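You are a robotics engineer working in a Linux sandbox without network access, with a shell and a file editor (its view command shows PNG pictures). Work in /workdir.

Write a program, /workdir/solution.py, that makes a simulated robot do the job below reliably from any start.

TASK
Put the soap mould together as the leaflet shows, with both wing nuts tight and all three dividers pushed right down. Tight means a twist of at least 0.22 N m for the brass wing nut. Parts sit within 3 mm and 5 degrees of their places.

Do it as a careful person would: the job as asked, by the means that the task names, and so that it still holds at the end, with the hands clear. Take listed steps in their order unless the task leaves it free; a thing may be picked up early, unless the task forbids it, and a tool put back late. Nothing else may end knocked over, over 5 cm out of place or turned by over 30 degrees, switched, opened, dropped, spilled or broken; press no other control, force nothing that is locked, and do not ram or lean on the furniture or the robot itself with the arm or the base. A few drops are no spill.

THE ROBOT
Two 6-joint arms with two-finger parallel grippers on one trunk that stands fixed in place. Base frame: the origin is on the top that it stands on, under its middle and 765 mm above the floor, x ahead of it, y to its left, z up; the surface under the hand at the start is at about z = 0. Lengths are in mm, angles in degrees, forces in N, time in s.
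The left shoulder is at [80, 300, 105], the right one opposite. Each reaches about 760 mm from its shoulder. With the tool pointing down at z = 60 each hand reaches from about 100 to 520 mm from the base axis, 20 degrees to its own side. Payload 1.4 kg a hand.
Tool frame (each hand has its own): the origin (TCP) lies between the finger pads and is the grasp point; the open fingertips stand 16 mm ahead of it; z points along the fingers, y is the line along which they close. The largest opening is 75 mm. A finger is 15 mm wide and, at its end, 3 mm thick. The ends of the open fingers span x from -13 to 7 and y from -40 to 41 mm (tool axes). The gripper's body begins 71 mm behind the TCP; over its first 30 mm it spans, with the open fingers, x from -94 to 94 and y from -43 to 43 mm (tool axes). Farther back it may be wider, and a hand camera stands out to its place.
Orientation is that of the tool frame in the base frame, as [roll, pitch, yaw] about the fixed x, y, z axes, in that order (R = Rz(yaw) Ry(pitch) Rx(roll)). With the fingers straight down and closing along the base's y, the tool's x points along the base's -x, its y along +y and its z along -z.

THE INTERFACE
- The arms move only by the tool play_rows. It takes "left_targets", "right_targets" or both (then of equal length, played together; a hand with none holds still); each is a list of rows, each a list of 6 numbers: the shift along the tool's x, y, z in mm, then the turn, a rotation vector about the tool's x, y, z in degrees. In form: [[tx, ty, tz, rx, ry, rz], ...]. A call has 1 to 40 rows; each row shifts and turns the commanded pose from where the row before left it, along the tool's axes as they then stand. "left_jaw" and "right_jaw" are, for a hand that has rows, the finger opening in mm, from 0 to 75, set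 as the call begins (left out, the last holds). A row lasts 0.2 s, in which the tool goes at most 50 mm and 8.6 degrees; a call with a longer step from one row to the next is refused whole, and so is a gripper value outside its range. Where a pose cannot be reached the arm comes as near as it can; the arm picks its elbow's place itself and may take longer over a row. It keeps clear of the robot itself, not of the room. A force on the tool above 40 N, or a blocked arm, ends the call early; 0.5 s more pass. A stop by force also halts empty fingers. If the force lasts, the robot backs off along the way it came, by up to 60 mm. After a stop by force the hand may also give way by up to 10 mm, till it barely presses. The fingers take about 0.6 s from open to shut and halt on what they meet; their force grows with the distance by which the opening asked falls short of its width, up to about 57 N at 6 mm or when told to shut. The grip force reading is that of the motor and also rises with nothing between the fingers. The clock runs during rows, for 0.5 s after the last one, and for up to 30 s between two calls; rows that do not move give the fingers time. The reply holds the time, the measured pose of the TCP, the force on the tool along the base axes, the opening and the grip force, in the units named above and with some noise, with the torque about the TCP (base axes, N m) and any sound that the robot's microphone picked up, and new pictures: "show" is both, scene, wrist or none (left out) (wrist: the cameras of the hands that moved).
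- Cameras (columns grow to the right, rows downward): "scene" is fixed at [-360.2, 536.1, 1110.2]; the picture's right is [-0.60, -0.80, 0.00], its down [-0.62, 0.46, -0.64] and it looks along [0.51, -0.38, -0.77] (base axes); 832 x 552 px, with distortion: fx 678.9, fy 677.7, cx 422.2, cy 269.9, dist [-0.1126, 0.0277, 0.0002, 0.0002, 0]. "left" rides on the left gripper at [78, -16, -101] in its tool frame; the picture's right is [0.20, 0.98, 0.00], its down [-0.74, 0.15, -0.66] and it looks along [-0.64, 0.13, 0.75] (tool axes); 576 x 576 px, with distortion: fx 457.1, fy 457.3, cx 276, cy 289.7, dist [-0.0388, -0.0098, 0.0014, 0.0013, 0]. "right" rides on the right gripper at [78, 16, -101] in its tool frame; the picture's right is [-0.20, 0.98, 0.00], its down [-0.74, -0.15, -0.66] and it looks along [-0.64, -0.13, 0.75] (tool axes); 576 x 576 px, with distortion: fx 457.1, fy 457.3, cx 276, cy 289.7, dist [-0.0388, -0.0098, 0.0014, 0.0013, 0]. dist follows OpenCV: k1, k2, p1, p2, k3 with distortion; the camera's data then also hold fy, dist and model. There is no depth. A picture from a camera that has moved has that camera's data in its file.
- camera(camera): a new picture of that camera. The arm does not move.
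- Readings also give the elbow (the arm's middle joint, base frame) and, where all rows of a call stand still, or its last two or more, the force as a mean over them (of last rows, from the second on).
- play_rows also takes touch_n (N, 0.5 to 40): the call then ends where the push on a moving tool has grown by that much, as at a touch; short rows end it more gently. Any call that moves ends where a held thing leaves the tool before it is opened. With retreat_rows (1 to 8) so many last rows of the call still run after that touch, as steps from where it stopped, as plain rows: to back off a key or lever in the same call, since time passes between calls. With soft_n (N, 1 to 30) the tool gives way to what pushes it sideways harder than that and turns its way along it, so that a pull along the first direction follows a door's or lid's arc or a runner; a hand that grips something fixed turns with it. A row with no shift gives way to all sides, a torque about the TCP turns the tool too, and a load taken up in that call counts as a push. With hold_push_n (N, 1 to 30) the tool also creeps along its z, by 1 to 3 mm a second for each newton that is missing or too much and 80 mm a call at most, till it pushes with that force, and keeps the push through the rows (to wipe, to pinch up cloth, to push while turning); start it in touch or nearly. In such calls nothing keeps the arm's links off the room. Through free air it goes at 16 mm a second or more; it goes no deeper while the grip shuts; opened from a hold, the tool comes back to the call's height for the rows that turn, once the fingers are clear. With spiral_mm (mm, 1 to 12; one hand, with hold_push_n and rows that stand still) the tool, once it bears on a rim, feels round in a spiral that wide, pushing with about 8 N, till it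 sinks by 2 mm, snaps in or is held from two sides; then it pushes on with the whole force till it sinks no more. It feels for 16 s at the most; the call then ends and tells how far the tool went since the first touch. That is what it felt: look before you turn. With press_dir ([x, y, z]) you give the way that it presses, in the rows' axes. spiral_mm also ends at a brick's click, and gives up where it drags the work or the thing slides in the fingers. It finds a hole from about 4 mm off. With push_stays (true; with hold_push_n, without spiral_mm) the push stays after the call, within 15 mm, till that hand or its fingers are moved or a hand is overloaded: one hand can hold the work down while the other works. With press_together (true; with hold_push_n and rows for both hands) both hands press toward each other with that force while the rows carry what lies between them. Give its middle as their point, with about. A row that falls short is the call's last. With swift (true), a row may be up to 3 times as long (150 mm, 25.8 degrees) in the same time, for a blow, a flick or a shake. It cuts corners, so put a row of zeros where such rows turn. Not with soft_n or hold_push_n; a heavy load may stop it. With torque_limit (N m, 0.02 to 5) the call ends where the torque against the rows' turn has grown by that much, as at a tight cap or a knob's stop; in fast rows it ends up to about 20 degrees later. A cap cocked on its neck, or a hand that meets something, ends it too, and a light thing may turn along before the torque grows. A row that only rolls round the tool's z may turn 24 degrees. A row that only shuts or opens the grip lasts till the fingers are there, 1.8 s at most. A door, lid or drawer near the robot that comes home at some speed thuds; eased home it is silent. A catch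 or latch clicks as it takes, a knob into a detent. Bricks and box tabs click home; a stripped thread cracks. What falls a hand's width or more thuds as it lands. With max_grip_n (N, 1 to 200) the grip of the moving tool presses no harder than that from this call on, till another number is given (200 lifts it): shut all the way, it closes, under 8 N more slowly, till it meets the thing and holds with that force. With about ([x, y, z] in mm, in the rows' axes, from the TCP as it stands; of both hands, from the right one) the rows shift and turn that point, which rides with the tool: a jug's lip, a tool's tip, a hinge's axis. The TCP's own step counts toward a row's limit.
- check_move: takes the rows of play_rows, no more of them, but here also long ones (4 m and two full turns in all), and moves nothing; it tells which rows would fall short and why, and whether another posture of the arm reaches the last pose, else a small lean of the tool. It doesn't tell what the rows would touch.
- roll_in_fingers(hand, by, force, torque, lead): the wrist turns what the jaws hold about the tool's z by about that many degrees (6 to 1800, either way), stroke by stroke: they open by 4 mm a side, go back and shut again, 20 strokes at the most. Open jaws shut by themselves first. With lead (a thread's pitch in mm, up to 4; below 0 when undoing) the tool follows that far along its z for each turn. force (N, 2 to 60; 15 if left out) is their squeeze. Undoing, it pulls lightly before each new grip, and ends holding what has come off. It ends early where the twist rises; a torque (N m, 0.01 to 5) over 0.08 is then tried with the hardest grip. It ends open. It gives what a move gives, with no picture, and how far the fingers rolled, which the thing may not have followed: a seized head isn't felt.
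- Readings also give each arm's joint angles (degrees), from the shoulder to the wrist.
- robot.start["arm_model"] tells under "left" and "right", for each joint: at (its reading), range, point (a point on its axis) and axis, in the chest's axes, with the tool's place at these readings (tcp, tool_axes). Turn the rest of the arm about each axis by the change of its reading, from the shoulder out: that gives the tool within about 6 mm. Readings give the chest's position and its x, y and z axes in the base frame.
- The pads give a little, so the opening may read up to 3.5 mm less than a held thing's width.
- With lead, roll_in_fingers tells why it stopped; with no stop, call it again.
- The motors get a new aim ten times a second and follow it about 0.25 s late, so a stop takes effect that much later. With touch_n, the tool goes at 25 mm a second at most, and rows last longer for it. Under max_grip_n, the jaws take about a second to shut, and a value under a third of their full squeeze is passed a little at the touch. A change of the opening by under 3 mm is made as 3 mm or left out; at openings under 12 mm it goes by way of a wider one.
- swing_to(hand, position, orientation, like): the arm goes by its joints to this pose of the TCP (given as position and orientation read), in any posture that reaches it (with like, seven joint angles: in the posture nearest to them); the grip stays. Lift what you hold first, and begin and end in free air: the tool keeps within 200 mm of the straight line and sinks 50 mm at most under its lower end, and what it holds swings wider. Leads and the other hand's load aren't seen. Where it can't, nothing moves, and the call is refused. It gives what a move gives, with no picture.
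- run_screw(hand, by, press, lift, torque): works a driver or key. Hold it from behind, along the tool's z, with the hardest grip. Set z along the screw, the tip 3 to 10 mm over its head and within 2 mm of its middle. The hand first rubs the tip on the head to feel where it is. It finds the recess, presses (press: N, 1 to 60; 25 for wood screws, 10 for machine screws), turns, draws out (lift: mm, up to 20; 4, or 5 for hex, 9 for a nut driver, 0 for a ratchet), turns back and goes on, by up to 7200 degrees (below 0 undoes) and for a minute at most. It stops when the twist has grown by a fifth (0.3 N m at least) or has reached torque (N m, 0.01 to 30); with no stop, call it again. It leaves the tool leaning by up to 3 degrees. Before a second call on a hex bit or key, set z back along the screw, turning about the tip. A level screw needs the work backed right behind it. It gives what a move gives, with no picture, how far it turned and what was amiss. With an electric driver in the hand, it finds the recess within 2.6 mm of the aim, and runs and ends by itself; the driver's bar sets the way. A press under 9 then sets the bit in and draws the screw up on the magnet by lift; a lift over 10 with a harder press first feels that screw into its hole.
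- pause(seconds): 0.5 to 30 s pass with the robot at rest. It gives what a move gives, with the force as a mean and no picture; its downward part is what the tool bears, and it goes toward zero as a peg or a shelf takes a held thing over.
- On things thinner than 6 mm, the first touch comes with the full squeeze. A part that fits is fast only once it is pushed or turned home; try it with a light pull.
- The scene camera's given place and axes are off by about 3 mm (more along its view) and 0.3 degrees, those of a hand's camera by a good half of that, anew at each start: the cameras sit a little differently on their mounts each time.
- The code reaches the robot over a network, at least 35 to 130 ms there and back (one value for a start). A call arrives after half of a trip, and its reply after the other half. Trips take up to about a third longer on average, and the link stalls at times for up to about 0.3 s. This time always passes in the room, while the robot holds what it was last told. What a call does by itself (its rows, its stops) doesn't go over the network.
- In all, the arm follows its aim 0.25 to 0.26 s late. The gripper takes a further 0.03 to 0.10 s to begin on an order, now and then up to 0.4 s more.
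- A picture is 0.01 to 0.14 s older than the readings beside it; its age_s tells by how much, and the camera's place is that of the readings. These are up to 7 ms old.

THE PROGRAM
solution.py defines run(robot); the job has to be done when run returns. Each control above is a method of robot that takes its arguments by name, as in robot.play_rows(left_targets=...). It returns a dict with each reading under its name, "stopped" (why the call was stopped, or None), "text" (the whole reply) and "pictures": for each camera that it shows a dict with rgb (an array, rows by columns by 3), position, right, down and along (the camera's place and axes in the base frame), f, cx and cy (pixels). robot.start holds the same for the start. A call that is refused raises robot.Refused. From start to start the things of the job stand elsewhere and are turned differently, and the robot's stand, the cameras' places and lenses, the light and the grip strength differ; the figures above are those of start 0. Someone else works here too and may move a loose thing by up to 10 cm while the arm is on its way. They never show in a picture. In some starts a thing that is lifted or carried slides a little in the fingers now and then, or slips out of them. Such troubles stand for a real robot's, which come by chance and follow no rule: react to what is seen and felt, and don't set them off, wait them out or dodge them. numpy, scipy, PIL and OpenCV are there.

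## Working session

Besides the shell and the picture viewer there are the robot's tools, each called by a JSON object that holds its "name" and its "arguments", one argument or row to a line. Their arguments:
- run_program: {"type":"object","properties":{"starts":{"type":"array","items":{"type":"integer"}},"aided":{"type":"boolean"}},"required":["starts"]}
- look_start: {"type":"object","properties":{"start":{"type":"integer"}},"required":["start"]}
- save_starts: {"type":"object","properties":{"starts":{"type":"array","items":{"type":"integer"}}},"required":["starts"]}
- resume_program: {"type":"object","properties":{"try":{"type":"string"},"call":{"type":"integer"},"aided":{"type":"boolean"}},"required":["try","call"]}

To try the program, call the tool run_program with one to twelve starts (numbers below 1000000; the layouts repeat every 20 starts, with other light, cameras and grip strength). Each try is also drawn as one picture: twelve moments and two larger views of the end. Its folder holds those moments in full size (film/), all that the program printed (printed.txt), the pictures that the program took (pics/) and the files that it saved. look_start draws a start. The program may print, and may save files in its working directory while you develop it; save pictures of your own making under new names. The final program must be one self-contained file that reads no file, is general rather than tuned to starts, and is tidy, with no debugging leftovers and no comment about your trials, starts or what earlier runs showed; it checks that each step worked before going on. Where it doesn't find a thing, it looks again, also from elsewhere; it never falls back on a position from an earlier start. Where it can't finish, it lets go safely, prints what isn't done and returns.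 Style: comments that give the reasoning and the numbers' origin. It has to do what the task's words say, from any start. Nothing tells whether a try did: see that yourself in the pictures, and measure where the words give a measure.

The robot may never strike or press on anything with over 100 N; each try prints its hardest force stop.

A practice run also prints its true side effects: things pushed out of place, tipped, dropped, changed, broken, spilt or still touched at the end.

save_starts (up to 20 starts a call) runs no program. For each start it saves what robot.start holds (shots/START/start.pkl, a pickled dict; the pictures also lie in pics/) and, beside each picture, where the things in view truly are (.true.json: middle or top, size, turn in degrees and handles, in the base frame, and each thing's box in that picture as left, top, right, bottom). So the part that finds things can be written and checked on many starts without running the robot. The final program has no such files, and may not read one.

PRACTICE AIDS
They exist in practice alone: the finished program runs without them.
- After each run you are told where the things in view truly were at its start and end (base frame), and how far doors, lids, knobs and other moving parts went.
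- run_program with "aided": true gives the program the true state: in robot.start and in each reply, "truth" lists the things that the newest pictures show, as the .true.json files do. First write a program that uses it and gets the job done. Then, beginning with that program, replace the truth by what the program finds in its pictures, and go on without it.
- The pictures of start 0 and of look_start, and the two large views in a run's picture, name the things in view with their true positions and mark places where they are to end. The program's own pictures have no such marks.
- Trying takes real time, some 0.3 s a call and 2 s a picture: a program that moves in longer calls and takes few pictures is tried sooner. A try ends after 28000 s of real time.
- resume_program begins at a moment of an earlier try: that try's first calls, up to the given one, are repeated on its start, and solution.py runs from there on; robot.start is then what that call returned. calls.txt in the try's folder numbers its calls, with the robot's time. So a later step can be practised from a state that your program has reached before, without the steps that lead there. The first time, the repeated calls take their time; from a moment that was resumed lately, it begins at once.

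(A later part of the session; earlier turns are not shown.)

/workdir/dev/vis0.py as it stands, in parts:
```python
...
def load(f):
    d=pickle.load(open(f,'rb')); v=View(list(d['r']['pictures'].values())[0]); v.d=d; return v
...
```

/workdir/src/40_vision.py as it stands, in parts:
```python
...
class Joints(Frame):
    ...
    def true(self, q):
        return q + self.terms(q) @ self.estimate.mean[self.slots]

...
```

```bash
cd /workdir && cat src/50_world.py src/60_arm.py
```

```text
class Limb:
    """Where an arm and its camera truly are, as far as the estimate knows."""

    def __init__(self, estimate, name, start):
        self.estimate, self.name, self.side = estimate, name, 1 if name == "left" else -1
        self.joints = Joints(estimate, self.side)
        self.hand = Frame(estimate, self.joints, sigma=sigmas(0.7, 0.7, 1.0, 1.0))
        self.tool = Frame(estimate, self.hand, sigma=self.UNEXPLAINED)
        self.note(start)
        picture = start["pictures"][name]
        self.lens = Lens(picture)
        self.camera = Frame(estimate, self.tool, inverse(self.read) @ camera_pose(picture), sigmas(1.7, 1.7, 0.25, 0.25))
        self.q_seen = self.joints.q

    # What the joints' terms leave unexplained; it changes smoothly with the posture.
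    UNEXPLAINED = sigmas(0.8, 0.8, 0.25, 0.25)

    def note(self, reply):
        """Takes in the readings of a reply."""
        self.read = shift(*reply[self.name + "_position"])
        self.read[:3, :3] = Rotation.from_euler("xyz", reply[self.name + "_orientation"], degrees=True).as_matrix()
        q = solve_joints(self.side, self.read)
        self.joints.q = q if np.isfinite(q).all() else np.delete(reply[self.name + "_joint angles"], 2)
        self.opening = reply[self.name + "_opening"]
        self.force = np.array(reply.get(self.name + "_mean force", reply[self.name + "_force"]))
        self.torque = np.array(reply[self.name + "_wrist_torque"])

    def age(self):
        """Lets go of the unexplained part, the more the farther the joints went since the last picture."""
        keep = 0.98 * np.exp(-0.5 * (norm(self.joints.q - self.q_seen) / 40) ** 2)
        self.estimate.forget(self.tool.slots, keep)
        self.tool.loosen(self.UNEXPLAINED * np.sqrt(1 - keep ** 2))
        self.q_seen = self.joints.q

    def frames(self, q):
        """The true frames of the links, and last the tool's, at these readings."""
        stand = self.joints.parent.pose()
        frames = [stand @ F for F in chain(self.side, self.joints.true(np.asarray(q)))]
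        return frames[:-1] + [frames[-1] @ self.hand.relative() @ self.tool.relative()]

    def solve(self, T):
        """The joint readings at which the tool truly is at T."""
        wanted = inverse(self.joints.parent.pose()) @ T @ inverse(self.hand.relative() @ self.tool.relative())
        q = true = solve_joints(self.side, wanted)
        for _ in range(3):
            q = true - (self.joints.true(q) - q)
        return q


def robot_outline(limb, other, camera, tool=None, opening=None):
    """The pieces and balls of both arms, in the axes of a camera (limb's own, or the scene's)."""
    back = inverse(camera)
    pieces, balls = [apply(back, p) for p in MAST], []
    for arm in (limb, other):
        mine = arm is limb and tool is not None
        T = back @ (tool if mine else arm.tool.pose())
        pieces += [apply(T, p) for p in hand_pieces(opening if mine else arm.opening)]
        if not mine:
            pieces += [apply(T, p) for p in camera_pieces(arm.side)]
            centres, radii = arm_balls(arm.frames(arm.joints.q))
            balls += zip(apply(back, centres), radii)
    return pieces, balls


class World:
    """The robot and the things of the job, kept up to date from pictures."""

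    ENOUGH = 8.0        # weight of edges in view, about three long ones, below which a body isn't judged
    FITS = 0.38         # share of matching edges: between a right fit's and a wrong one's

    def __init__(self, start):
        self.estimate = e = Estimate()
        self.limbs = {name: Limb(e, name, start) for name in ("left", "right")}
        # The brief's 3 mm and 0.3 degrees.
        self.overview = Frame(e, None, camera_pose(start["pictures"]["scene"]), sigmas(3, 4, 0.3, 0.3))
        self.bodies = [Body(e, kind) for kind in ("base", "left board", "right board", "leaflet", "side", "side",
                                                  "end", "end", "long", "short", "short", "nut", "nut")]
        self.base, self.left_board, self.right_board, self.leaflet = self.bodies[:4]
        for board, racks in ((self.left_board, LEFT_RACKS), (self.right_board, RIGHT_RACKS)):
            for kind, places in racks.items():
                for part, (x, y) in zip(self.of(kind), places):
                    part.place(board, shift(x, y, BOARD_TOP), (3, 0.3, 0.1, 0.7, 0.1, 0.3))
        self.find_mounts(start)

    def find_mounts(self, start):
        """The hand cameras sit a little differently each time; the fingers' outlines tell how."""
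        fingers = Body(self.estimate, "nut")
        for name, limb in self.limbs.items():
            fingers.shape = Shape(hand_pieces(limb.opening)[:10], step=1.5)
            fingers.place(limb.tool, shift(), sigmas(0.2, 0.2, 0.05, 0.05))
            view = View(start["pictures"][name], limb.camera)
            view.block([])
            fit = Fit(self.estimate, view, [fingers], [fingers])
            fit.search([fingers])
            fit.polish()
            fit.commit()

    def of(self, kind):
        return [b for b in self.bodies if b.kind == kind]

    def known(self):
        return [b for b in self.bodies if b.known]

    def view(self, name, picture, scale=1.0):
        limb = self.limbs.get(name)
        view = View(picture, limb.camera if limb else self.overview, scale)
        if limb:
            other = self.limbs["right" if name == "left" else "left"]
            view.block(*robot_outline(limb, other, view.camera.pose(), limb.tool.pose(), limb.opening))
        else:
            view.block(*robot_outline(*self.limbs.values(), view.camera.pose()))
        return view

    def see(self, view, watch=()):
        """Corrects the estimate by a picture, and returns the verdict on each body.

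        The watched bodies are searched for one by one. A body that doesn't fit has no say.
        """
        for limb in self.limbs.values():
            limb.age()
        for body in self.known():
            body.loosen(sigmas(0.1, 0.05, 0.015, 0.03))     # so that no fit is ever final
        bodies = [b for b in self.known() if b is not self.leaflet or view.camera is self.overview]
        for healing in (False, True):
            fit = Fit(self.estimate, view, bodies, self.known())
            fit.search(bodies)
            fit.search(bodies, 600)
            for body in watch:
                fit.search([b for b in bodies if b.rides_on(body)], 1200)
            fit.polish()
            verdict = fit.verdict()
            # What stands free and fits badly in plain view may have been nudged: doubt it, and fit again.
            nudged = [b for b, (shown, share) in verdict.items()
                      if b.parent is None and shown > 4 * self.ENOUGH and share < self.FITS + 0.1]
            if healing or not nudged or view.camera is self.overview:
                break
            fit.undo()
            for body in nudged:
                body.loosen(sigmas(4, 0.3, 0.1, 1.5))
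            watch = list(watch) + nudged
        # A glimpse of a vaguely known body matches too easily to be believed.
        fit.bodies = [b for b, (shown, share) in verdict.items()
                      if share >= self.FITS and shown > (3 if b.doubt() < 2 or b in watch else 4 * self.ENOUGH)]
        if sum(verdict[b][0] for b in fit.bodies) < self.ENOUGH:
            fit.undo()
            return {b: (shown, min(share, CHANCE)) for b, (shown, share) in verdict.items()}
        fit.move(0)
        fit.polish((SHARP,) * 3)
        fit.commit()
        return verdict

    def locate(self, view, body, turns, places, sigma, tries=8):
        """Looks for a body, with what rides on it, at all these turns and places, and puts it at the best.

        turns is a stack of poses, which are shifted to the places (n x 3). Returns the
        weight of edges in view, the share that matches, and the match of the colours.
        """
        group = [b for b in self.bodies if b.rides_on(body) and (b.known or not body.known or b is body)]
        screens = self.known() + [b for b in group if not b.known]
        camera, middle = view.camera.pose(), places.mean(0)
        moves = ((places - middle) @ camera[:3, :3]).astype(np.float32)[:, None]
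        # First a rough score for every guess: the outline and the colours, moved about as they are.
        scores = []
        for T in turns:
            body.place(None, shift(*middle) @ T, np.zeros(6))
            c = Contour(view, camera, group, group, anywhere=True)
            i = np.arange(len(c.points))[::len(c.points) // 110 + 1]
            points = c.points[i].astype(np.float32) + moves
            pixels = view.project(points)
            found = view.shows(pixels, points[..., 2]) * (agreement(*view.match(pixels, c.bins[i]), 2.0) - CHANCE)
            skin, colours = (a[::len(a) // 110 + 1] for a in skin_in_sight(camera, group, group))
            scores.append(found @ c.weights[i] / max(c.weights[i].sum(), 1e-9)
                          + 0.7 * view.colour_match(skin.astype(np.float32) + moves, colours).mean(1))
        order = np.argsort(-np.ravel(scores))[:3000]
        poses = shift(*places[order % len(places)].T) @ turns[order // len(places)]
        # Then a full fit from each of the best distinct guesses.
        results = []
        while len(poses) and len(results) < tries:
            body.place(None, poses[0], sigma)
            own = np.zeros_like(self.estimate.spread)
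            own[body.slots, body.slots] = self.estimate.spread[body.slots, body.slots]
            fit = Fit(self.estimate, view, group, screens, own)
            fit.search(group, 300)
            fit.polish()
            shown, share = np.transpose(list(fit.verdict().values()))
            match = view.colour_match(*skin_in_sight(camera, group, screens))
            colour = match.sum() / max(np.count_nonzero(match), 1)
            results.append((fit.score() + 0.7 * shown.sum() * colour, body.pose(),
                            (shown.sum(), shown @ share / max(shown.sum(), 1e-9), colour)))
            corners = body.shape.corners[::5]
            poses = poses[norm(apply(poses, corners) - apply(poses[0], corners), axis=-1).max(1) > 2 * sigma[0]]
        _, T, verdict = max(results, key=lambda r: r[0])
        body.place(None, T, sigma)
        return verdict

    def spots(self, view, colour, height):
        """Middles of the patches of a colour that no known body explains, taken to lie at that height."""
        camera = view.camera.pose()
        mask = ((view.classes()[COLOURS.index(colour)] > 0) & np.isinf(view.blocked)).astype(np.uint8)
        for body in self.known():
            if COLOURS.index(colour) in body.shape.colours:
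                points = apply(inverse(camera) @ body.pose(), body.shape.corners)
                if points[:, 2].min() > 20:
                    outline = cv2.convexHull(view.project(points).astype(np.int32))
                    cv2.fillConvexPoly(mask, outline, 0)
                    cv2.polylines(mask, [outline], True, 0, 7)
        # Glints split a patch, so pieces within about 10 mm are joined.
        pixel = (camera[2, 3] - height) / view.focal[0] * 1.2
        size = int(10 / pixel) | 1
        count, labels = cv2.connectedComponents(cv2.dilate(mask, np.ones((size, size), np.uint8)))
        found = []
        for k in range(1, count):
            v, u = np.nonzero(mask * (labels == k))
            ray = camera[:3, :3] @ np.r_[((u.mean(), v.mean()) - view.centre) / view.focal, 1]
            depth = (height - camera[2, 3]) / min(ray[2], -1e-3)
            found.append((len(u) * (depth / view.focal[0]) ** 2, camera[:3, 3] + depth * ray))
        # A nut shows 200 to 700 mm^2, of which glints and shade may take most.
        return [place for area, place in sorted(found, key=lambda f: -f[0])
                if area > 40 and -50 < place[0] < 560 and abs(place[1]) < 620]

    def find_nut(self, name, picture, nut, near=None):
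        """Looks for a nut at the brass patches of a picture. It may stand, lie, or lean on a board's rim."""
        nut.known = False
        view = self.view(name, picture, 1.0 if name == "scene" else 0.6)
        spots = self.spots(view, "brass", 15.0)
        if near is not None:
            spots.sort(key=lambda spot: norm(spot - near))
        yaws, tilts = grid(np.arange(0, 360, 15.0), (0, 65, 90, 120, 180))
        turns = turn(Z, yaws) @ turn(X, tilts) @ shift(*-nut.shape.middle)
        turns = shift(z=-apply(turns, nut.shape.corners)[..., 2].min(1)) @ turns
        for spot in spots[:3]:
            x, y = grid(*[np.arange(-15, 15.1, 2.5)] * 2)
            places = np.c_[spot[0] + x, spot[1] + y, 0 * x]
            places[:, 2] = 0.7 * BOARD_TOP
            shown, share, colour = self.locate(view, nut, turns, places, sigmas(3, 3.5, 9, 9), tries=12)
            if shown > self.ENOUGH and share > self.FITS and colour > -0.2:
                nut.known = True
                return True
        return False


# ----------------------------------------------------------------------------
# Moving without touching anything
# ----------------------------------------------------------------------------

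class Trouble(Exception):
    """A step didn't work out. The job looks again and retries, or gives up."""


class Terrain:
    """A map of the heights of the known things. The hands always come from above, so it is enough."""

    CORNER, CELLS = np.array([-260.0, -760.0]), (1040, 1520)      # cells of 1 mm

    def __init__(self, bodies):
        pieces = [apply(b.pose(), p) for b in bodies for p in b.shape.pieces] + MAST[:1]
        self.heights = np.zeros(self.CELLS, np.float32)
        for piece in sorted(pieces, key=lambda p: p[:, 2].max()):
            outline = cv2.convexHull(np.rint((piece[:, :2] - self.CORNER)[:, ::-1] * 16).astype(np.int32))
            cv2.fillConvexPoly(self.heights, outline, float(piece[:, 2].max()), shift=4)
        self.widened = {0: self.heights}

    def under(self, points, margin=0):
        """The greatest height within margin of each point."""
        if margin not in self.widened:
            self.widened[margin] = cv2.dilate(self.heights, np.ones((2 * margin + 1,) * 2, np.uint8))
        i, j = np.moveaxis(np.clip(points[..., :2] - self.CORNER + 0.5, 0, np.array(self.CELLS) - 1).astype(int), -1, 0)
        return self.widened[margin][i, j]

    def hits(self, points, margin, above=None):
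        return (points[..., 2] < self.under(points, margin) + (margin if above is None else above)).any(-1)


def outline_points(pieces, step):
    """Corners of the pieces, and points along their edges."""
    ends = np.array([e[:2] for p in pieces for e in hull_edges(ConvexHull(p))])
    points = [np.linspace(a, b, int(norm(b - a) / step) + 2) for a, b in ends]
    return np.unique(np.vstack(points).round(1), axis=0)


# The pads' front edge stands at x = 7, says the brief: a little ahead of the finger that the camera sees.
FINGER_POINTS = np.vstack([outline_points(FINGER[:3], 7), outline_points(FINGER[3:], 22), box([7], (0.3, 3), (16, 8, 0))])
PALM_POINTS = np.vstack([box(np.linspace(-94, 8, 6), np.linspace(-45, 45, 5), [-69]), outline_points(PALM[1:], 60)])
CAMERA_POINTS = {side: outline_points(camera_pieces(side), 25) for side in (1, -1)}


def hand_points(side, opening):
    finger = FINGER_POINTS + (0, opening / 2, 0)
    return np.vstack([finger, finger * (1, -1, 1), PALM_POINTS, CAMERA_POINTS[side]])


def hand_balls(side, tool, opening, load=()):
    """Balls that cover a hand, its camera, and the points of what it holds (tool axes)."""
    y = opening / 2 + 8
    balls = [(-44, 0, -170, 45), (-44, 0, -115, 42), (85, -16 * side, -110, 33), (30, 0, -123, 25)]
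    balls += [(x, s * (y + dy), z, r) for s in (-1, 1)
              for x, dy, z, r in ((-4, -5, 3, 17), (-18, 0, -26, 28), (-15, 6, -65, 30), (-65, 6, -68, 33))]
    balls = np.array(balls + [(*point, 12) for point in load])
    return apply(tool, balls[:, :3]), balls[:, 3]


def gap_between(these, those):
    (a, radii), (b, others) = these, those
    return (norm(a[..., :, None, :] - b[..., None, :, :], axis=-1) - radii[:, None] - others).min((-1, -2))


MAST_BALLS = (np.vstack([np.linspace((0, 0, 60), (-162, 0, 545), 12), [(-125, 0, 625)]]), np.r_[48, [32] * 11, 115])


class Arm:
    """Moves one arm. All poses given to it are true ones; it turns them into the robot's own readings."""

    PARKED = np.array([-5.0, 2, 78, 75, 90, 0])     # high over its own board, with the hand drawn in

    def __init__(self, robot, world, name):
        self.robot, self.world, self.name = robot, world, name
        self.limb, self.side = world.limbs[name], world.limbs[name].side
        self.other = None
        self.aim = self.limb.read       # where the present command would bring the free arm to rest, as read
        self.jaw = self.limb.opening
        self.load = None
        self.random = np.random.default_rng(1)

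    def pose(self):
        return self.limb.tool.pose()

    def call(self, control, **arguments):
        reply = getattr(self.robot, control)(**arguments)
        for limb in self.world.limbs.values():
            limb.note(reply)
        return reply

    def play(self, aims, jaw=None, **options):
        """Plays rows through these poses (as read), and tells why it was stopped, if it was."""
        self.jaw = self.jaw if jaw is None else float(np.clip(jaw, 0, 75))
        aims = np.array(aims)
        for i in range(0, len(aims), 40):
            some = aims[i:i + 40]
            rows = to_vector(inverse(np.concatenate([[self.aim], some[:-1]])) @ some)
            reply = self.call("play_rows", **{self.name + "_targets": rows.tolist(), self.name + "_jaw": self.jaw}, **options)
            self.aim = self.limb.read if reply["stopped"] else some[-1]
            if reply["stopped"]:
                return reply["stopped"]
        return None

    def as_read(self, poses):
        q = self.limb.solve(poses)
        if (joint_margin(q) < -0.5).any():
            raise Trouble(f"the {self.name} arm can't reach there")
        return chain(self.side, q)[-1]

    def steps(self, goal, step=25.0, angle=6.0):
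        """Poses on the straight way from the present aim to a true pose."""
        goal = self.as_read(goal)
        distance, turned = apart(self.aim, goal)
        count = int(max(distance / step, turned / angle)) + 1
        return between(self.aim, goal, np.arange(1, count + 1) / count)

    def learn_rest(self):
        """In free air: friction leaves the arm about 1 mm off at random, sag more steadily; take half of it in."""
        distance, turned = apart(self.aim, self.limb.read)
        self.aim = between(self.aim, self.limb.read, 0.5 if distance < 3 and turned < 1 else 0.85)

    def go(self, goal, within=None, step=15.0, jaw=None):
        """Goes straight to a pose through free air; with `within`, tries until it is that near (mm)."""
        for _ in range(4 if within else 1):
            stopped = self.play(self.steps(goal, step), jaw)
            if stopped:
                raise Trouble(f"the {self.name} arm was stopped: {stopped}")
            self.learn_rest()
            distance, turned = apart(goal, self.pose())
            if within is None or (distance < within and turned < within / 2):
                break

    def set_jaw(self, opening):
        self.play([self.aim] * 3, opening)

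    def load_points(self, count):
        if not self.load:
            return np.zeros((0, 3))
        points = self.load.shape.points
        return apply(self.load.relative(), points[::len(points) // count + 1])

    def balls(self, q, opening=None):
        """Balls that cover the links, and balls that cover the hand with its load."""
        frames = self.limb.frames(q)
        opening = max(self.limb.opening, self.jaw) if opening is None else opening
        return arm_balls(frames), hand_balls(self.side, frames[-1], opening, self.load_points(24))

    def own_gap(self, q, opening=None):
        """How near the hand comes to its own arm (but for the last links), and either to the camera's mast."""
        (centres, radii), hand = self.balls(q, opening)
        return np.minimum.reduce([gap_between(hand, (centres[..., :-4, :], radii[:-4])) + 5,
                                  gap_between(hand, MAST_BALLS), gap_between((centres, radii), MAST_BALLS)])

    def gap_to_other(self, q):
        others = self.other.balls(self.other.limb.joints.q)
        return np.minimum.reduce([gap_between(a, b) for a in self.balls(q) for b in others])

    def crowding(self, q, terrain, opening):
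        """For postures: 0 with ample room, 1 where it gets close to something, 2 where it may touch."""
        frames = self.limb.frames(q)
        points = apply(frames[-1], np.vstack([hand_points(self.side, opening), self.load_points(250)]))
        centres, radii = arm_balls(frames)
        links = (centres[..., 6:, 2] - radii[6:] - terrain.under(centres[..., 6:, :], 45)).min(-1)
        gap = np.minimum.reduce([self.own_gap(q, opening) + 5, self.gap_to_other(q) - 8, links])
        return np.where(terrain.hits(points, 5) | (gap < 4), 2, terrain.hits(points, 18) | (gap < 20))

    def terrain(self, without=None):
        carried = (self.load, self.other.load, without)
        return Terrain([b for b in self.world.known() if b not in carried])

    def along(self, corners, step, angle):
        """Postures along straight joint moves through the corners, at most that far apart."""
        path = [corners[0]]
        for a, b in zip(corners, corners[1:]):
            tools = chain(self.side, np.linspace(a, b, 9))[-1]
            distances, angles = apart(tools[:-1], tools[1:])
            count = int(8 * max(distances.max() / step, angles.max() / angle)) + 1
            path += list(np.linspace(a, b, count + 1)[1:])

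    def route(self, goal, opening):
        """The shortest of some ways to a posture, with room to spare; the detours lift the hand at either end."""
        start, terrain = self.limb.joints.q, self.terrain()

        def lifted(q, degrees, level):
            return np.clip(q + degrees * np.array([0, -1, 0, level, 0, 0]), LOWER + 3, UPPER - 3)

        ways = [[start, goal]]
        ways += [[start, lifted(start, a, level), lifted(goal, b, level), goal]
                 for a, b in ((5, 5), (12, 12), (0, 14), (14, 0), (22, 22), (34, 34)) for level in (1, 0)]
        for _ in range(50):
            a, b, c = self.random.uniform(0, 30, 3)
            middle = lifted((start + goal) / 2 + self.random.normal(0, (15, 8, 15, 15, 15, 30)), c + 10, 0.5)
            ways.append([start, lifted(start + self.random.normal(0, 2, 6), a, 1), middle, lifted(goal, b, 1), goal])
        best = (np.inf, None)
        for number, corners in enumerate(ways):
            path = self.along(corners, 9, 3)
            if len(path) >= best[0] or (number > 12 and best[1] is not None):
                continue
            crowding = self.crowding(path, terrain, opening)
            # It may have to begin in a tight spot, so the first steps are only made costly.
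            if not (crowding[3:] == 2).any():
                best = min(best, (len(path) + 8 * (crowding ** 2).sum(), corners), key=lambda b: b[0])
        return best[1]

    def travel(self, q, jaw=None):
        """Goes to a posture by a free way, and sends the other arm out of the way if need be."""
        if joint_margin(q) < 0:
            raise Trouble(f"the {self.name} arm can't reach there")
        opening = self.limb.opening if self.load else max(self.limb.opening, self.jaw if jaw is None else jaw)
        corners = self.route(q, opening)
        if corners is None and not self.other.parked():
            self.other.park()
            corners = self.route(q, opening)
        if corners is None:
            raise Trouble(f"the {self.name} arm finds no free way")
        # About half the rows' limits: gentle enough that the soft arm stays on its path.
        aims = chain(self.side, self.along(corners, 24, 5.5)[1:])[-1]
        stopped = self.play(aims, jaw)
        if stopped:
            raise Trouble(f"the {self.name} arm was stopped: {stopped}")
        self.learn_rest()

    def parked(self):
        return np.abs(self.limb.joints.q - self.PARKED).max() < 4

    def park(self):
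        if not self.parked():
            self.travel(self.PARKED)

    def snap(self, watch=()):
        """Takes a picture with this hand's camera and corrects the estimate by it."""
        self.picture = self.robot.camera(camera=self.name)["pictures"][self.name]
        return self.world.see(self.world.view(self.name, self.picture), watch)

    def viewpoint(self, target, bodies=(), distance=220.0, unlike=(), keep_off=()):
        """A posture from which the camera sees the bodies well, with the target point between the open fingers.

        It differs from the ways of looking in `unlike`, and leaves the other arm room for the postures keep_off.
        """
        yaw, pitch, far = grid(np.arange(-180, 180, 15.0), (-15, 0, 12, 25, 40, 55), distance * np.array([0.85, 1, 1.2, 1.45]))
        turns, mount = turn(Z, yaw) @ turn(Y, -pitch) @ DOWN, self.limb.camera.relative()
        # 12 degrees off the camera's axis, away from the gripper's body.
        ahead = apply(mount, far[:, None] * unit(np.array([0, -0.22, 1])))
        tools = shift(*(target - (turns[:, :3, :3] @ ahead[..., None])[..., 0]).T) @ turns
        q = self.limb.solve(tools)
        good = np.flatnonzero(joint_margin(q) > 4)
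        good = good[self.crowding(q[good], self.terrain(), 75) == 0]
        for posture in keep_off:
            gaps = [gap_between(a, b) for a in self.balls(q[good], 75) for b in self.other.balls(posture)]
            good = good[np.minimum.reduce(gaps) > 25]
        if not len(good):
            return None
        tools, q, far = tools[good], q[good], far[good]
        ways = unit(target - (tools @ mount)[:, :3, 3])
        merit = (distance / np.maximum(far, distance)) ** 1.5 * np.exp(-norm(q - self.limb.joints.q, axis=1) / 500)
        for way in unlike:
            merit *= 1 - 0.9 * np.exp(-(norm(ways - way, axis=1) / 0.5) ** 2)
        if not bodies:
            return q[np.argmax(merit * ways[:, 2] ** 2)]
        best, known, lens = (0, None), self.world.known(), self.limb.lens
        for _ in range(14):
            i = np.argmax(merit)
            camera = tools[i] @ mount
            lens.block(*robot_outline(self.limb, self.other.limb, camera, tools[i], 75))
            c = Contour(lens, camera, bodies, known)
            # What counts is the body that shows least, and then the first one.
            shown = np.bincount(c.owner, c.weights, len(bodies))
            best = max(best, (merit[i] * shown[0] * min(shown.min(), 40), q[i]), key=lambda b: b[0])
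            merit = np.where(norm(ways - ways[i], axis=1) < 0.25, 0, merit)
            if not merit.any():
                break
        return best[1]

    def look_from(self, q, watch=()):
        self.travel(q, 75)
        return self.snap(watch)

    def line_of_sight(self, target):
        return unit(target - self.limb.camera.pose()[:3, 3])
```

```bash
cd /workdir && cat src/70_grasps.py dev/env.py dev/t_scene.py dev/t8.py dev/t6.py dev/mont.py
```

```text
# ----------------------------------------------------------------------------
# Choosing how to take a part and where to put it
# ----------------------------------------------------------------------------

class Grasps:
    """Ways to hold one kind of part across one width: tool poses in the part's frame, with their costs."""

    def __init__(self, kind, width, poses, costs):
        shape = SHAPES[kind]
        # Only the pads may touch the part.
        points = np.vstack([hand_points(side, width + 6)[2 * len(FINGER_POINTS) * (side < 0):] for side in (1, -1)])
        room = np.where(points[:, 2] > -40, 1.5, 8.0)
        fits = np.array([(shape.depth(apply(T, points)) < -room).all() for T in poses])
        self.width, self.poses, self.costs = width, poses[fits], costs[fits]


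def pinch(x, z):
    """From a point between the pads (tool axes) to the tool, when it points down."""
    return DOWN @ shift(-x, 0, -z)


def face_grasps(kind, thickness, height, offsets, depths):
    """By a plate's two faces, from its upper edge; the hand may lean in the plate's plane to gain reach."""
    x, depth, flip, lean = grid(offsets, depths, (0, 180), np.arange(-40, 41, 5.0))
    poses = shift(x, 0, height - depth) @ turn(Z, flip) @ turn(Y, lean) @ pinch(-2, 9)
    return Grasps(kind, thickness, poses, (lean / 20) ** 2 + np.abs(x) / 15 + (max(depths) - depth) / 4)


def lug_grasps():
    """An end by the sides of its lug: then the hand can lean across the plate."""
    y, flip, lean = grid((-20, -28), (90, 270), np.arange(-45, 46, 5.0))
    poses = shift(0, y, 49) @ turn(Z, flip) @ turn(Y, lean) @ pinch(-2, 9)
    return Grasps("end", 29.5, poses, 1 + (lean / 20) ** 2 + (y < -25) * 0.5)


def wing_grasps():
    """A nut by its wing tips, from any side. Lying, they are only 9 mm up, so the pads' ends must do."""
    pads = np.array([(-1, 6, 0), (-1, 10.5, 0.6), (1, 12, 1.5), (-3, 12, 1.5)])
    i, flip, lean = grid(range(len(pads)), (90, 270), np.arange(-130, 131, 10.0))
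    poses = shift(z=WING_TIP[1]) @ turn(X, lean) @ turn(Z, flip) @ pinch(pads[i, 0], pads[i, 1])
    return Grasps("nut", 2 * WING_TIP[0], poses, pads[i, 2] + np.abs(lean) / 40)


GRASPS = {
    "side": [face_grasps("side", 12, 60, (0, -20, 20), [14])],
    "end": [face_grasps("end", 12, 56, (-28, 28, -36, 36), [12]), lug_grasps()],
    "long": [face_grasps("long", 4, 68, (0, -12, 12), [12])],
    "short": [face_grasps("short", 4, 68, (-17, 17, -23, 23), (2, 6, 10))],
    "nut": [wing_grasps()],
}
# How far a part rises before it is clear of its rack (15 mm high), and how high above its place it begins.
LIFT = 30.0
ENTRY = {"side": 4.0, "end": 56.0, "long": 56.0, "short": 68.0, "nut": 16.0}
HOVER = 14.0
TAKE_GAP, LEAVE_GAP = 18.0, 9.0         # by how much the fingers are wider than the part


def awkwardness(arm, terrain, places, grasps, gap, moves):
    """For each place of a part and each grasp: a cost, infinite where the hand can't be there.

    moves are further poses of the part for each place, which the arm must reach too.
    """
    tools = (places[:, None] @ grasps.poses).reshape(-1, 4, 4)
    costs = np.full(len(tools), np.inf)
    i = np.flatnonzero(tools[:, 2, 2] < -np.cos(56 * RAD))
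    q = arm.limb.solve(tools[i])
    margin = joint_margin(q)
    for move in moves:
        margin = np.minimum(margin, joint_margin(arm.limb.solve(move[i // len(grasps.poses)] @ grasps.poses[i % len(grasps.poses)])))
    # The estimate of the arm may yet change by a degree or two.
    i, q, margin = i[margin > 2.5], q[margin > 2.5], margin[margin > 2.5]
    opening = min(grasps.width + gap, 75)
    hand = hand_points(arm.side, opening).astype(np.float32)
    for k in range(0, len(i), 1500):
        some = slice(k, k + 1500)
        points = apply(tools[i[some]].astype(np.float32), hand)
        blocked = terrain.hits(points, 2, 0.5) | (arm.own_gap(q[some], opening) < 5)
        cost = (1.5 * terrain.hits(points, 4, 1.5) + 0.7 * terrain.hits(points, 8, 3) + (9 - margin[some]).clip(0) ** 2 / 12
                + (tilt_of(tools[i[some]] @ DOWN) / 35) ** 2)
        costs[i[some]] = np.where(blocked, np.inf, cost)
    return costs.reshape(len(places), -1)


def resting_places(terrain, part):
    """Free spots to put a part down between two grasps.

    Returns its poses, what each costs, and the number of the pose in which it ends up.
    """
    shape, nut = part.shape, part.kind == "nut"
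    if part.kind not in ("nut", "end", "side"):
        return np.zeros((0, 4, 4)), np.zeros(0), np.zeros(0, int)      # dividers are too thin to stand
    x, y = grid(np.arange(110, 420, 20.0), np.arange(-400, 400, 20.0))
    spots = np.c_[x, y, 0 * x]
    spots[:, 2] = terrain.under(spots)
    ring = circle(0, 0, 0, 30, 16)
    level = np.abs(terrain.under(spots[:, None] + ring) - spots[:, 2:]).max(1) < 1
    room = sum(terrain.under(spots, margin) < spots[:, 2] + 21 for margin in (30, 45, 60, 80, 100))
    usable = level & (spots[:, 2] < BOARD_TOP + 2) & (room > 1)
    # Roomy ones, spread out, and best where both arms reach.
    merit = np.where(usable, room - np.abs(y) / 100 - np.abs(x - 200) / 150, -np.inf)
    chosen = []
    while len(chosen) < 7 and np.isfinite(merit.max()):
        chosen.append(np.argmax(merit))
        merit[norm(spots - spots[chosen[-1]], axis=1) < 65] = -np.inf
    # A nut let go leaning rights itself from up to 44 degrees (its weight sits low in the boss).
    leans = np.array([0, -12, 12, -24, 24, -90, 90] if nut else [0], float)
    spot, yaw, lean = grid(np.array(chosen, int), np.arange(0, 360 if part.kind == "end" else 180, 20.0), leans)
    turns = turn(Z, yaw) @ turn(X, lean)
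    poses = shift(*spots[spot].T) @ shift(z=-apply(turns, shape.corners)[..., 2].min(1)) @ turns
    blocked = terrain.hits(apply(poses, shape.points[::4]), 12, -1.0)
    rights = np.abs(lean) < 45
    ends_up = np.where(rights, np.arange(len(poses)) // len(leans) * len(leans), np.arange(len(poses)))
    return poses, np.where(blocked, np.inf, rights * (lean / 12) ** 2), ends_up


class Carry:
    """One pick and place: which arm, with which grasp, to which pose; seat is None for a stop on the way."""

    def __init__(self, arm, grasps, number, place, seat, cost):
        self.arm, self.width, self.grasp = arm, grasps.width, grasps.poses[number]
        self.place, self.seat, self.cost = place, seat, cost


def plan_carry(arms, world, part, seats):
    """The first carry of the cheapest way to bring a part to one of the seats (poses on the base).

    Where no grasp does for both ends, the part is put down on the way, up to three times.
    """
    hop = 12.0      # one more carry is worse than any but a very awkward grasp
    terrain = arms[0].terrain(without=part)
    here, goals = part.pose()[None], world.base.pose() @ seats
    moves = [shift(z=ENTRY[part.kind] + HOVER) @ goals]
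    if part.kind == "nut":
        # The first stroke has to catch the thread, and it turns clockwise.
        moves += [shift(z=ENTRY["nut"]) @ goals @ turn(Z, -a) for a in (60, 120, 180)]
    options = [(arm, grasps) for arm in arms for grasps in GRASPS[part.kind]]
    takes = [awkwardness(arm, terrain, here, g, TAKE_GAP, [shift(z=LIFT + 12) @ here])[0] + g.costs for arm, g in options]
    leaves = [awkwardness(arm, terrain, goals, g, LEAVE_GAP, moves) for arm, g in options]
    if part.kind == "nut":
        leaves = [np.where(g.poses[:, 2, 2] < -0.9, c, np.inf) for c, (_, g) in zip(leaves, options)]

    def cheapest(costs, places):
        totals = [take + cost for take, cost in zip(takes, costs)]
        k = int(np.argmin([t.min() for t in totals]))
        i, number = np.unravel_index(np.argmin(totals[k]), totals[k].shape)
        return Carry(*options[k], number, places[i], seats[i] if i < len(seats) else None, totals[k].min())

    carry = cheapest(leaves, goals)
    places, extra, ends_up = resting_places(terrain, part)
    if carry.cost > hop and len(places):
        stops = [awkwardness(arm, terrain, places, g, TAKE_GAP, [shift(z=LIFT + 12) @ places]) for arm, g in options]
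        costs = leaves
        for _ in range(3):
            onward = np.min([(stop + g.costs + cost.min(0)).min(1) for stop, cost, (_, g) in zip(stops, costs, options)], 0)
            costs = [np.vstack([leave, stop + (onward[ends_up] + extra + hop)[:, None]]) for leave, stop in zip(leaves, stops)]
        carry = cheapest(costs, np.concatenate([goals, places]))
    if not np.isfinite(carry.cost):
        raise Trouble(f"no arm can bring the {part.kind} to its place")
    return carry


def seats_of(kind):
    """For each place of that kind of part, the poses on the base in which it sits right."""
    half = turn(Z, np.array([0.0, 180.0]))
    return {"side": [shift(0, s * GROOVE_Y, GROOVE_FLOOR) @ half for s in (-1, 1)],
            "end": [shift(s * NOTCH_X, 0, BASE_TOP) @ turn(Z, np.array([90.0 * s])) for s in (-1, 1)],
            "nut": [shift(s * STUD_X, 0, WALL_TOP) @ turn(Z, np.arange(0, 360, 20.0)) for s in (-1, 1)],
            "long": [shift(0, 0, BASE_TOP) @ half],
            "short": [shift(s * SLOT_X, 0, BASE_TOP) @ turn(Z, 90) @ half for s in (-1, 1)]}[kind]

import sys,pickle,json,glob,time,os
for _f in sorted(glob.glob('/workdir/src/[1-8]*.py')): exec(compile(open(_f).read(),_f,'exec'))
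np.set_printoptions(precision=2,suppress=True,linewidth=200)
def overlay(w,view,z=1.,bodies=None,mask=True):
    im=view.rgb[...,::-1].copy()
    if mask:
        m=np.isfinite(view.blocked).astype(np.uint8); im[(m-cv2.erode(m,np.ones((3,3))))>0]=(255,255,0)
    im=cv2.resize(im,None,fx=z,fy=z,interpolation=cv2.INTER_CUBIC)
    c=Contour(view,view.camera.pose(),bodies or w.known(),w.known()); a=agreement(*view.match(c.pixels,c.bins),1.5)
    for u,k in zip((c.pixels+.5)*z-.5,a): cv2.circle(im,tuple(np.round(u*16).astype(int)),13,(255,0,255) if k<.4 else (0,255,0),-1,cv2.LINE_AA,4)
    return im
def sheet(ims,cols,out='/workdir/v/a.png',scale=1):
    H=max(i.shape[0] for i in ims);W=max(i.shape[1] for i in ims)
    ims=[cv2.copyMakeBorder(i,0,H-i.shape[0],0,W-i.shape[1],cv2.BORDER_CONSTANT) for i in ims]
    while len(ims)%cols: ims.append(np.zeros_like(ims[0]))
    im=np.vstack([np.hstack(ims[i:i+cols]) for i in range(0,len(ims),cols)])
    cv2.imwrite(out,cv2.resize(im,None,fx=scale,fy=scale,interpolation=cv2.INTER_AREA) if scale!=1 else im)
NAMES={'base':'soap mould base','left board':'left soap mould parts board','right board':'right soap mould parts board','leaflet':'soap mould leaflet','side':'soap mould side','end':'soap mould end','long':'long soap divider','short':'short soap divider','nut':'brass wing nut'}
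def truth(s): return json.load(open(f'/workdir/shots/{s%20}/pics/000_scene.true.json'))['things']
exec(open('/workdir/dev/env.py').read())
def initial(w,start):
    view=w.view('scene',start['pictures']['scene']); out=[]
    for body,xs,ys,yaw in ((w.right_board,(200,440),(-380,-80),0),(w.left_board,(200,480),(180,480),0),(w.base,(200,380),(-100,220),90),(w.leaflet,(470,680),(-120,240),90)):
        x,y=grid(np.arange(*xs,7.),np.arange(*ys,7.))
        r=w.locate(view,body,turn(Z,yaw+np.arange(-20,21,4.)),np.c_[x,y,0*x],sigmas(6,.3,.05,2.5),tries=5)
        for b in w.bodies:
            if b.rides_on(body): b.known=True
        out.append((body,r))
    return view,out
if __name__=='__main__':
  ims=[]
  for s in map(int,sys.argv[1:]):
    start=pickle.load(open(f'/workdir/shots/{s}/start.pkl','rb'));w=World(start);t=time.time()
    view,out=initial(w,start);print(s,'%.1fs'%(time.time()-t),end=' ')
    for body,r in out:
        tr=[t for t in truth(s) if t['name']==NAMES[body.kind]][0];T=body.pose()
        print('|',body.kind[:5],(T[:2,3]-tr['centre'][:2]).round(0),round((yaw_of(T)-tr['yaw']+45)%90-45),'%.0f %.2f %.2f'%r,end=' ')
    print(); ims.append(overlay(w,view))
  sheet(ims[:4],2)
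exec(open('/workdir/dev/env.py').read())
print({k:[len(g.poses) for g in v] for k,v in GRASPS.items()},len(hand_points(1,10)))
for s in map(int,sys.argv[1:]):
    start=pickle.load(open(f'/workdir/shots/{s}/start.pkl','rb'));w=World(start);tr=truth(s)
    for b in w.bodies[:4]:
        t=[t for t in tr if t['name']==NAMES[b.kind]][0];b.place(None,shift(*t['centre'][:2])@turn(Z,t['yaw']+(90 if 'board' in b.kind else 180)),np.zeros(6))
    for b,t in zip(w.of('nut'),[t for t in tr if 'nut' in t['name']]*2):
        b.place(None,shift(*t['centre'])@turn(Z,t['yaw'])@turn(X,t['tilt'])@shift(z=-11.3),np.zeros(6))
    for b in w.bodies: b.known=True
    arms=[Arm(None,w,n) for n in('left','right')];arms[0].other,arms[1].other=arms[1],arms[0]
    t=time.time();print(s,end=': ')
    for kind in('side','end','nut','long','short'):
        for part,seats in zip(w.of(kind),seats_of(kind)[::-1] if kind=='end' else seats_of(kind)):
            out=''
            for hop in range(4):
                try: c=plan_carry(arms,w,part,seats)
                except Trouble: out+='FAIL';part.place(w.base,seats[0],np.zeros(6));break
                out+='%s%.0f(%.0f,%.0f)'%(c.arm.name[0].upper(),c.cost,tilt_of(part.pose()@c.grasp@DOWN),tilt_of(c.place@c.grasp@DOWN))+('g' if c.width==29.5 else '')
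                if c.seat is not None: part.place(w.base,c.seat,np.zeros(6));break
                T=c.place
                if tilt_of(T)<45: T=shift(*T[:2,3],arms[0].terrain(part).under(T[:3,3]))@turn(Z,yaw_of(T))
                part.place(None,T,np.zeros(6))
            print(kind[:2],out,end=' ')
    print('%.0fs'%(time.time()-t))
exec(open('/workdir/dev/t_scene.py').read().split("if __name__")[0])
run=sys.argv[1];start=pickle.load(open(f'/workdir/runs/{run}/start.pkl','rb'));w=World(start)
view,out=initial(w,start); w.see(view)
for n in('left','right'): w.see(w.view(n,start['pictures'][n]))
logs=pickle.load(open(f'/workdir/runs/{run}/logs.pkl','rb'));ims=[];nims=[]
for f in sorted(glob.glob(f'/workdir/runs/{run}/[0-9]*.pkl')):
    d=pickle.load(open(f,'rb'));h=d['hand'];pic=d['r']['pictures'][h]
    for l in w.limbs.values(): l.note(d['last']['r'])
    l=w.limbs[h];T0=l.tool.pose();t=time.time();view=w.view(h,pic);v=w.see(view,[b for b in w.of('nut') if b.known]);dt=time.time()-t
    print(f.split('/')[-1][:-4],'%.1fs'%dt,'%.1f %.2f'%apart(T0,l.tool.pose()),' '.join('%s:%.0f/%.2f'%(b.kind[:2],*x) for b,x in v.items() if x[0]>8))
    if 'nut' in f:
        for nut in w.of('nut'):
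            t=time.time();T0=nut.pose() if nut.known else None
            if w.find_nut(h,pic,nut,nut.middle() if nut.known else None):
                v=w.see(view,[nut]);print('   %.1fs'%(time.time()-t),nut.middle(),yaw_of(nut.pose()).round(),tilt_of(nut.pose()).round(),'%.0f %.2f'%v[nut])
        ims.append(overlay(w,view)[:400])
sheet(ims,2,sys.argv[2])
print([(t['centre'],t['yaw'],t['tilt']) for t in start['truth'] if 'nut' in t['name']][:2])
for b in w.bodies[:11]: print(b.kind,to_vector(b.relative()),end='; ')
import sys,cv2,numpy as np
# mont.py out scale cols files... ; file may carry :x0,y0,x1,y1 and :r (rotate 180)
out,sc,cols=sys.argv[1],float(sys.argv[2]),int(sys.argv[3])
ims=[]
for f in sys.argv[4:]:
    parts=f.split(':'); im=cv2.imread(parts[0])
    for p in parts[1:]:
        if p=='r': im=im[::-1,::-1]
        else:
            x0,y0,x1,y1=map(int,p.split(',')); im=im[y0:y1,x0:x1]
    ims.append(cv2.resize(im,None,fx=sc,fy=sc,interpolation=cv2.INTER_CUBIC if sc>1 else cv2.INTER_AREA))
H=max(i.shape[0] for i in ims);W=max(i.shape[1] for i in ims)
ims=[cv2.copyMakeBorder(i,0,H-i.shape[0],0,W-i.shape[1],cv2.BORDER_CONSTANT) for i in ims]
while len(ims)%cols: ims.append(np.zeros_like(ims[0]))
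cv2.imwrite(out,np.vstack([np.hstack(ims[i:i+cols]) for i in range(0,len(ims),cols)]))
```

View /workdir/start0/pics/000_scene.png

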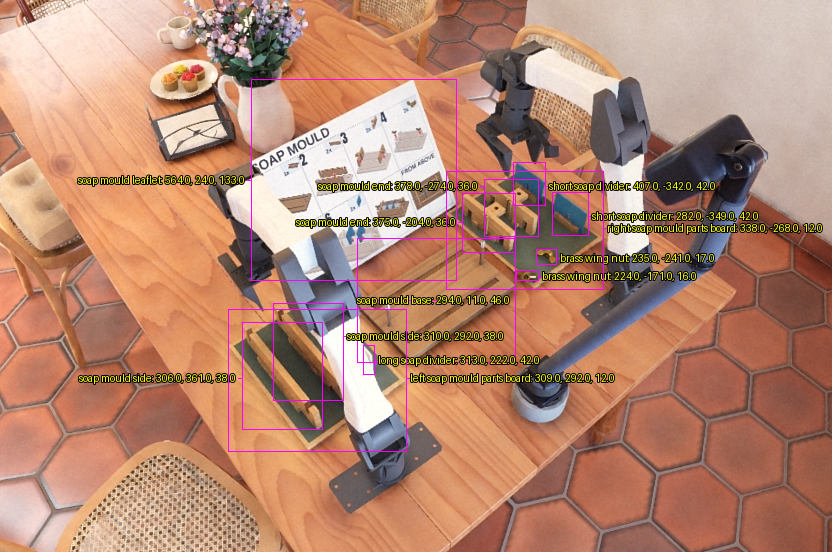

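```bash
cd /workdir && cat runs/005*/calls.txt | head -8; ls runs/005*/ runs/005*/pics | head -30; cat runs/005*/pics/*.json | head -c 900; echo; python3 -c "
import json;print(json.dumps(json.load(open('shots/0/pics/000_scene.true.json'))['things'][:3]))"; cat dev/x1.py
```

```text
1 1.4 s play_rows
2 4.8 s play_rows
3 6.0 s play_rows
4 6.9 s play_rows
5 7.7 s play_rows
6 8.5 s play_rows
7 9.3 s play_rows
8 10.2 s play_rows
runs/005_start0/:
calls.txt
film
film.png
log.pkl
pics
printed.txt
solution.py

runs/005_start0/pics:
000_left.json
000_left.png
000_right.json
000_right.png
000_scene.json
000_scene.png
149_left.json
149_left.png
152_left.json
152_left.png
156_left.json
156_left.png
159_left.json
159_left.png
163_left.json
163_left.png
166_left.json
166_left.png
170_left.json
170_left.png
{"position": [321.4, 282.0, 234.1], "right": [-0.2056, 0.9786, -0.0068], "down": [0.7358, 0.1591, 0.6582], "along": [0.6453, 0.1303, -0.7528], "f": 457.1, "cx": 276.0, "cy": 289.7, "fy": 457.3, "dist": [-0.0388, -0.0098, 0.0014, 0.0013, 0], "model": "radial", "age_s": 0.038}{"position": [319.4, -282.1, 233.4], "right": [0.2089, 0.978, 0.0051], "down": [0.7384, -0.1611, 0.6548], "along": [0.6412, -0.1331, -0.7558], "f": 457.1, "cx": 276.0, "cy": 289.7, "fy": 457.3, "dist": [-0.0388, -0.0098, 0.0014, 0.0013, 0], "model": "radial", "age_s": 0.046}{"position": [-360.2, 536.1, 1110.2], "right": [-0.5985, -0.8011, 0.0], "down": [-0.6171, 0.4611, -0.6376], "along": [0.5108, -0.3817, -0.7703], "f": 678.9, "cx": 422.2, "cy": 269.9, "fy": 677.7, "dist": [-0.1126, 0.0277, 0.0002, 0.0002, 0], "model": "radial", "age_s": 0.024}{"position": [262.0, 96.2, 134.8], "right": [0.9272, 0.3735, -0.0268], "do
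[{"name": "soap mould base", "centre": [294.0, 11.0, 46.0], "size": [280.0, 170.0, 92.0], "yaw": -87.0, "tilt": 0, "foot_top_z": [0.0, 92.0], "box": [357, 238, 515, 362]}, {"name": "soap mould side", "centre": [306.0, 361.0, 38.0], "size": [240.0, 12.0, 60.0], "yaw": 3.0, "tilt": 0, "foot_top_z": [8.0, 68.0], "box": [242, 322, 322, 429]}, {"name": "soap mould end", "centre": [375.0, -204.0, 36.0], "size": [47.0, 150.0, 56.0], "yaw": -87.0, "tilt": 0, "foot_top_z": [8.0, 64.0], "box": [462, 193, 515, 252]}]
import pickle
def run(robot):
    h='left';sg=1
    def rd(r): 
        T=shift(*r[h+'_position']);T[:3,:3]=Rotation.from_euler('xyz',r[h+'_orientation'],degrees=True).as_matrix();return T
    st=dict(cmd=rd(robot.start)); log=[]
    def play(P,tag,**kw):
        P=np.array(P); rows=to_vector(inverse(np.concatenate([[st['cmd']],P[:-1]]))@P)
        r=robot.play_rows(left_targets=rows.tolist(),**kw); st['cmd']=P[-1]
        log.append(dict(tag=tag,cmd=P[-1],read=rd(r),r={k:v for k,v in r.items() if k not in('pictures','truth')})); return r
    def go(T,tag,**kw):
        d,a=apart(st['cmd'],T); n=int(max(d/30,a/6))+1
        return play(between(st['cmd'],T,np.arange(1,n+1)/n),tag,**kw)
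    b=[t for t in robot.start['truth'] if t['name']=='soap mould base'][0]['centre']
    go(shift(300,250,160)@DOWN,'go')
    T0=shift(b[0],b[1],130)@turn(Z,-80)@turn(Y,-8)@DOWN
    go(shift(0,60,30)@T0,'go',left_jaw=0);go(T0,'go')
    for k in range(3): play([T0],'still')
    for ax in range(3):
        for s in list(np.arange(.5,3.1,.5))+list(np.arange(2.5,-3.1,-.5))+list(np.arange(-2.5,.1,.5)):
            v=np.zeros(3);v[ax]=s; play([shift(*v)@T0],'step%d'%ax)
    rs=np.random.RandomState(0)
    for k in range(5):
        go(to_pose(np.r_[rs.randn(3)*8,0,0,0])@T0@to_pose(np.r_[0,0,0,rs.randn(3)*2]),'away'); go(T0,'back')
        q=solve_joints(sg,T0); amp=np.array([.3,.3,.4,.8,.8,.8])
        play([chain(sg,q+amp*a)[-1] for a in (1,1,-.8,-.8,.6,.6,-.45,-.45,.3,.3,-.15,-.15,0)],'dither')
    # closed loop
    for k in range(4):
        G=to_pose(np.r_[rs.randn(3)*1.5,0,0,0])@T0@to_pose(np.r_[0,0,0,rs.randn(3)*.5])
        for i in range(6):
            C=st['cmd']@inverse(log[-1]['read'])@G
            play([C],'loop'); log[-1]['goal']=G
    # contact with the base's top
    T1=shift(b[0],b[1],55)@turn(Z,-80)@turn(Y,-8)@DOWN
    go(T1,'go')
    for i in range(45):
        r=play([shift(z=-1)@st['cmd'],shift(z=-1)@st['cmd'],shift(z=-1)@st['cmd']],'press',show='wrist' if i>8 and i%3==0 else 'none')
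        if 'left' in r['pictures']: log[-1]['pic']=r['pictures']['left']
        if r['stopped'] or abs(r['left_force'][2])>30: break
    for i in range(12): play([shift(z=1.5)@st['cmd']]*3,'lift')
    go(T0,'go')
    pickle.dump(log,open('log.pkl','wb'))
```

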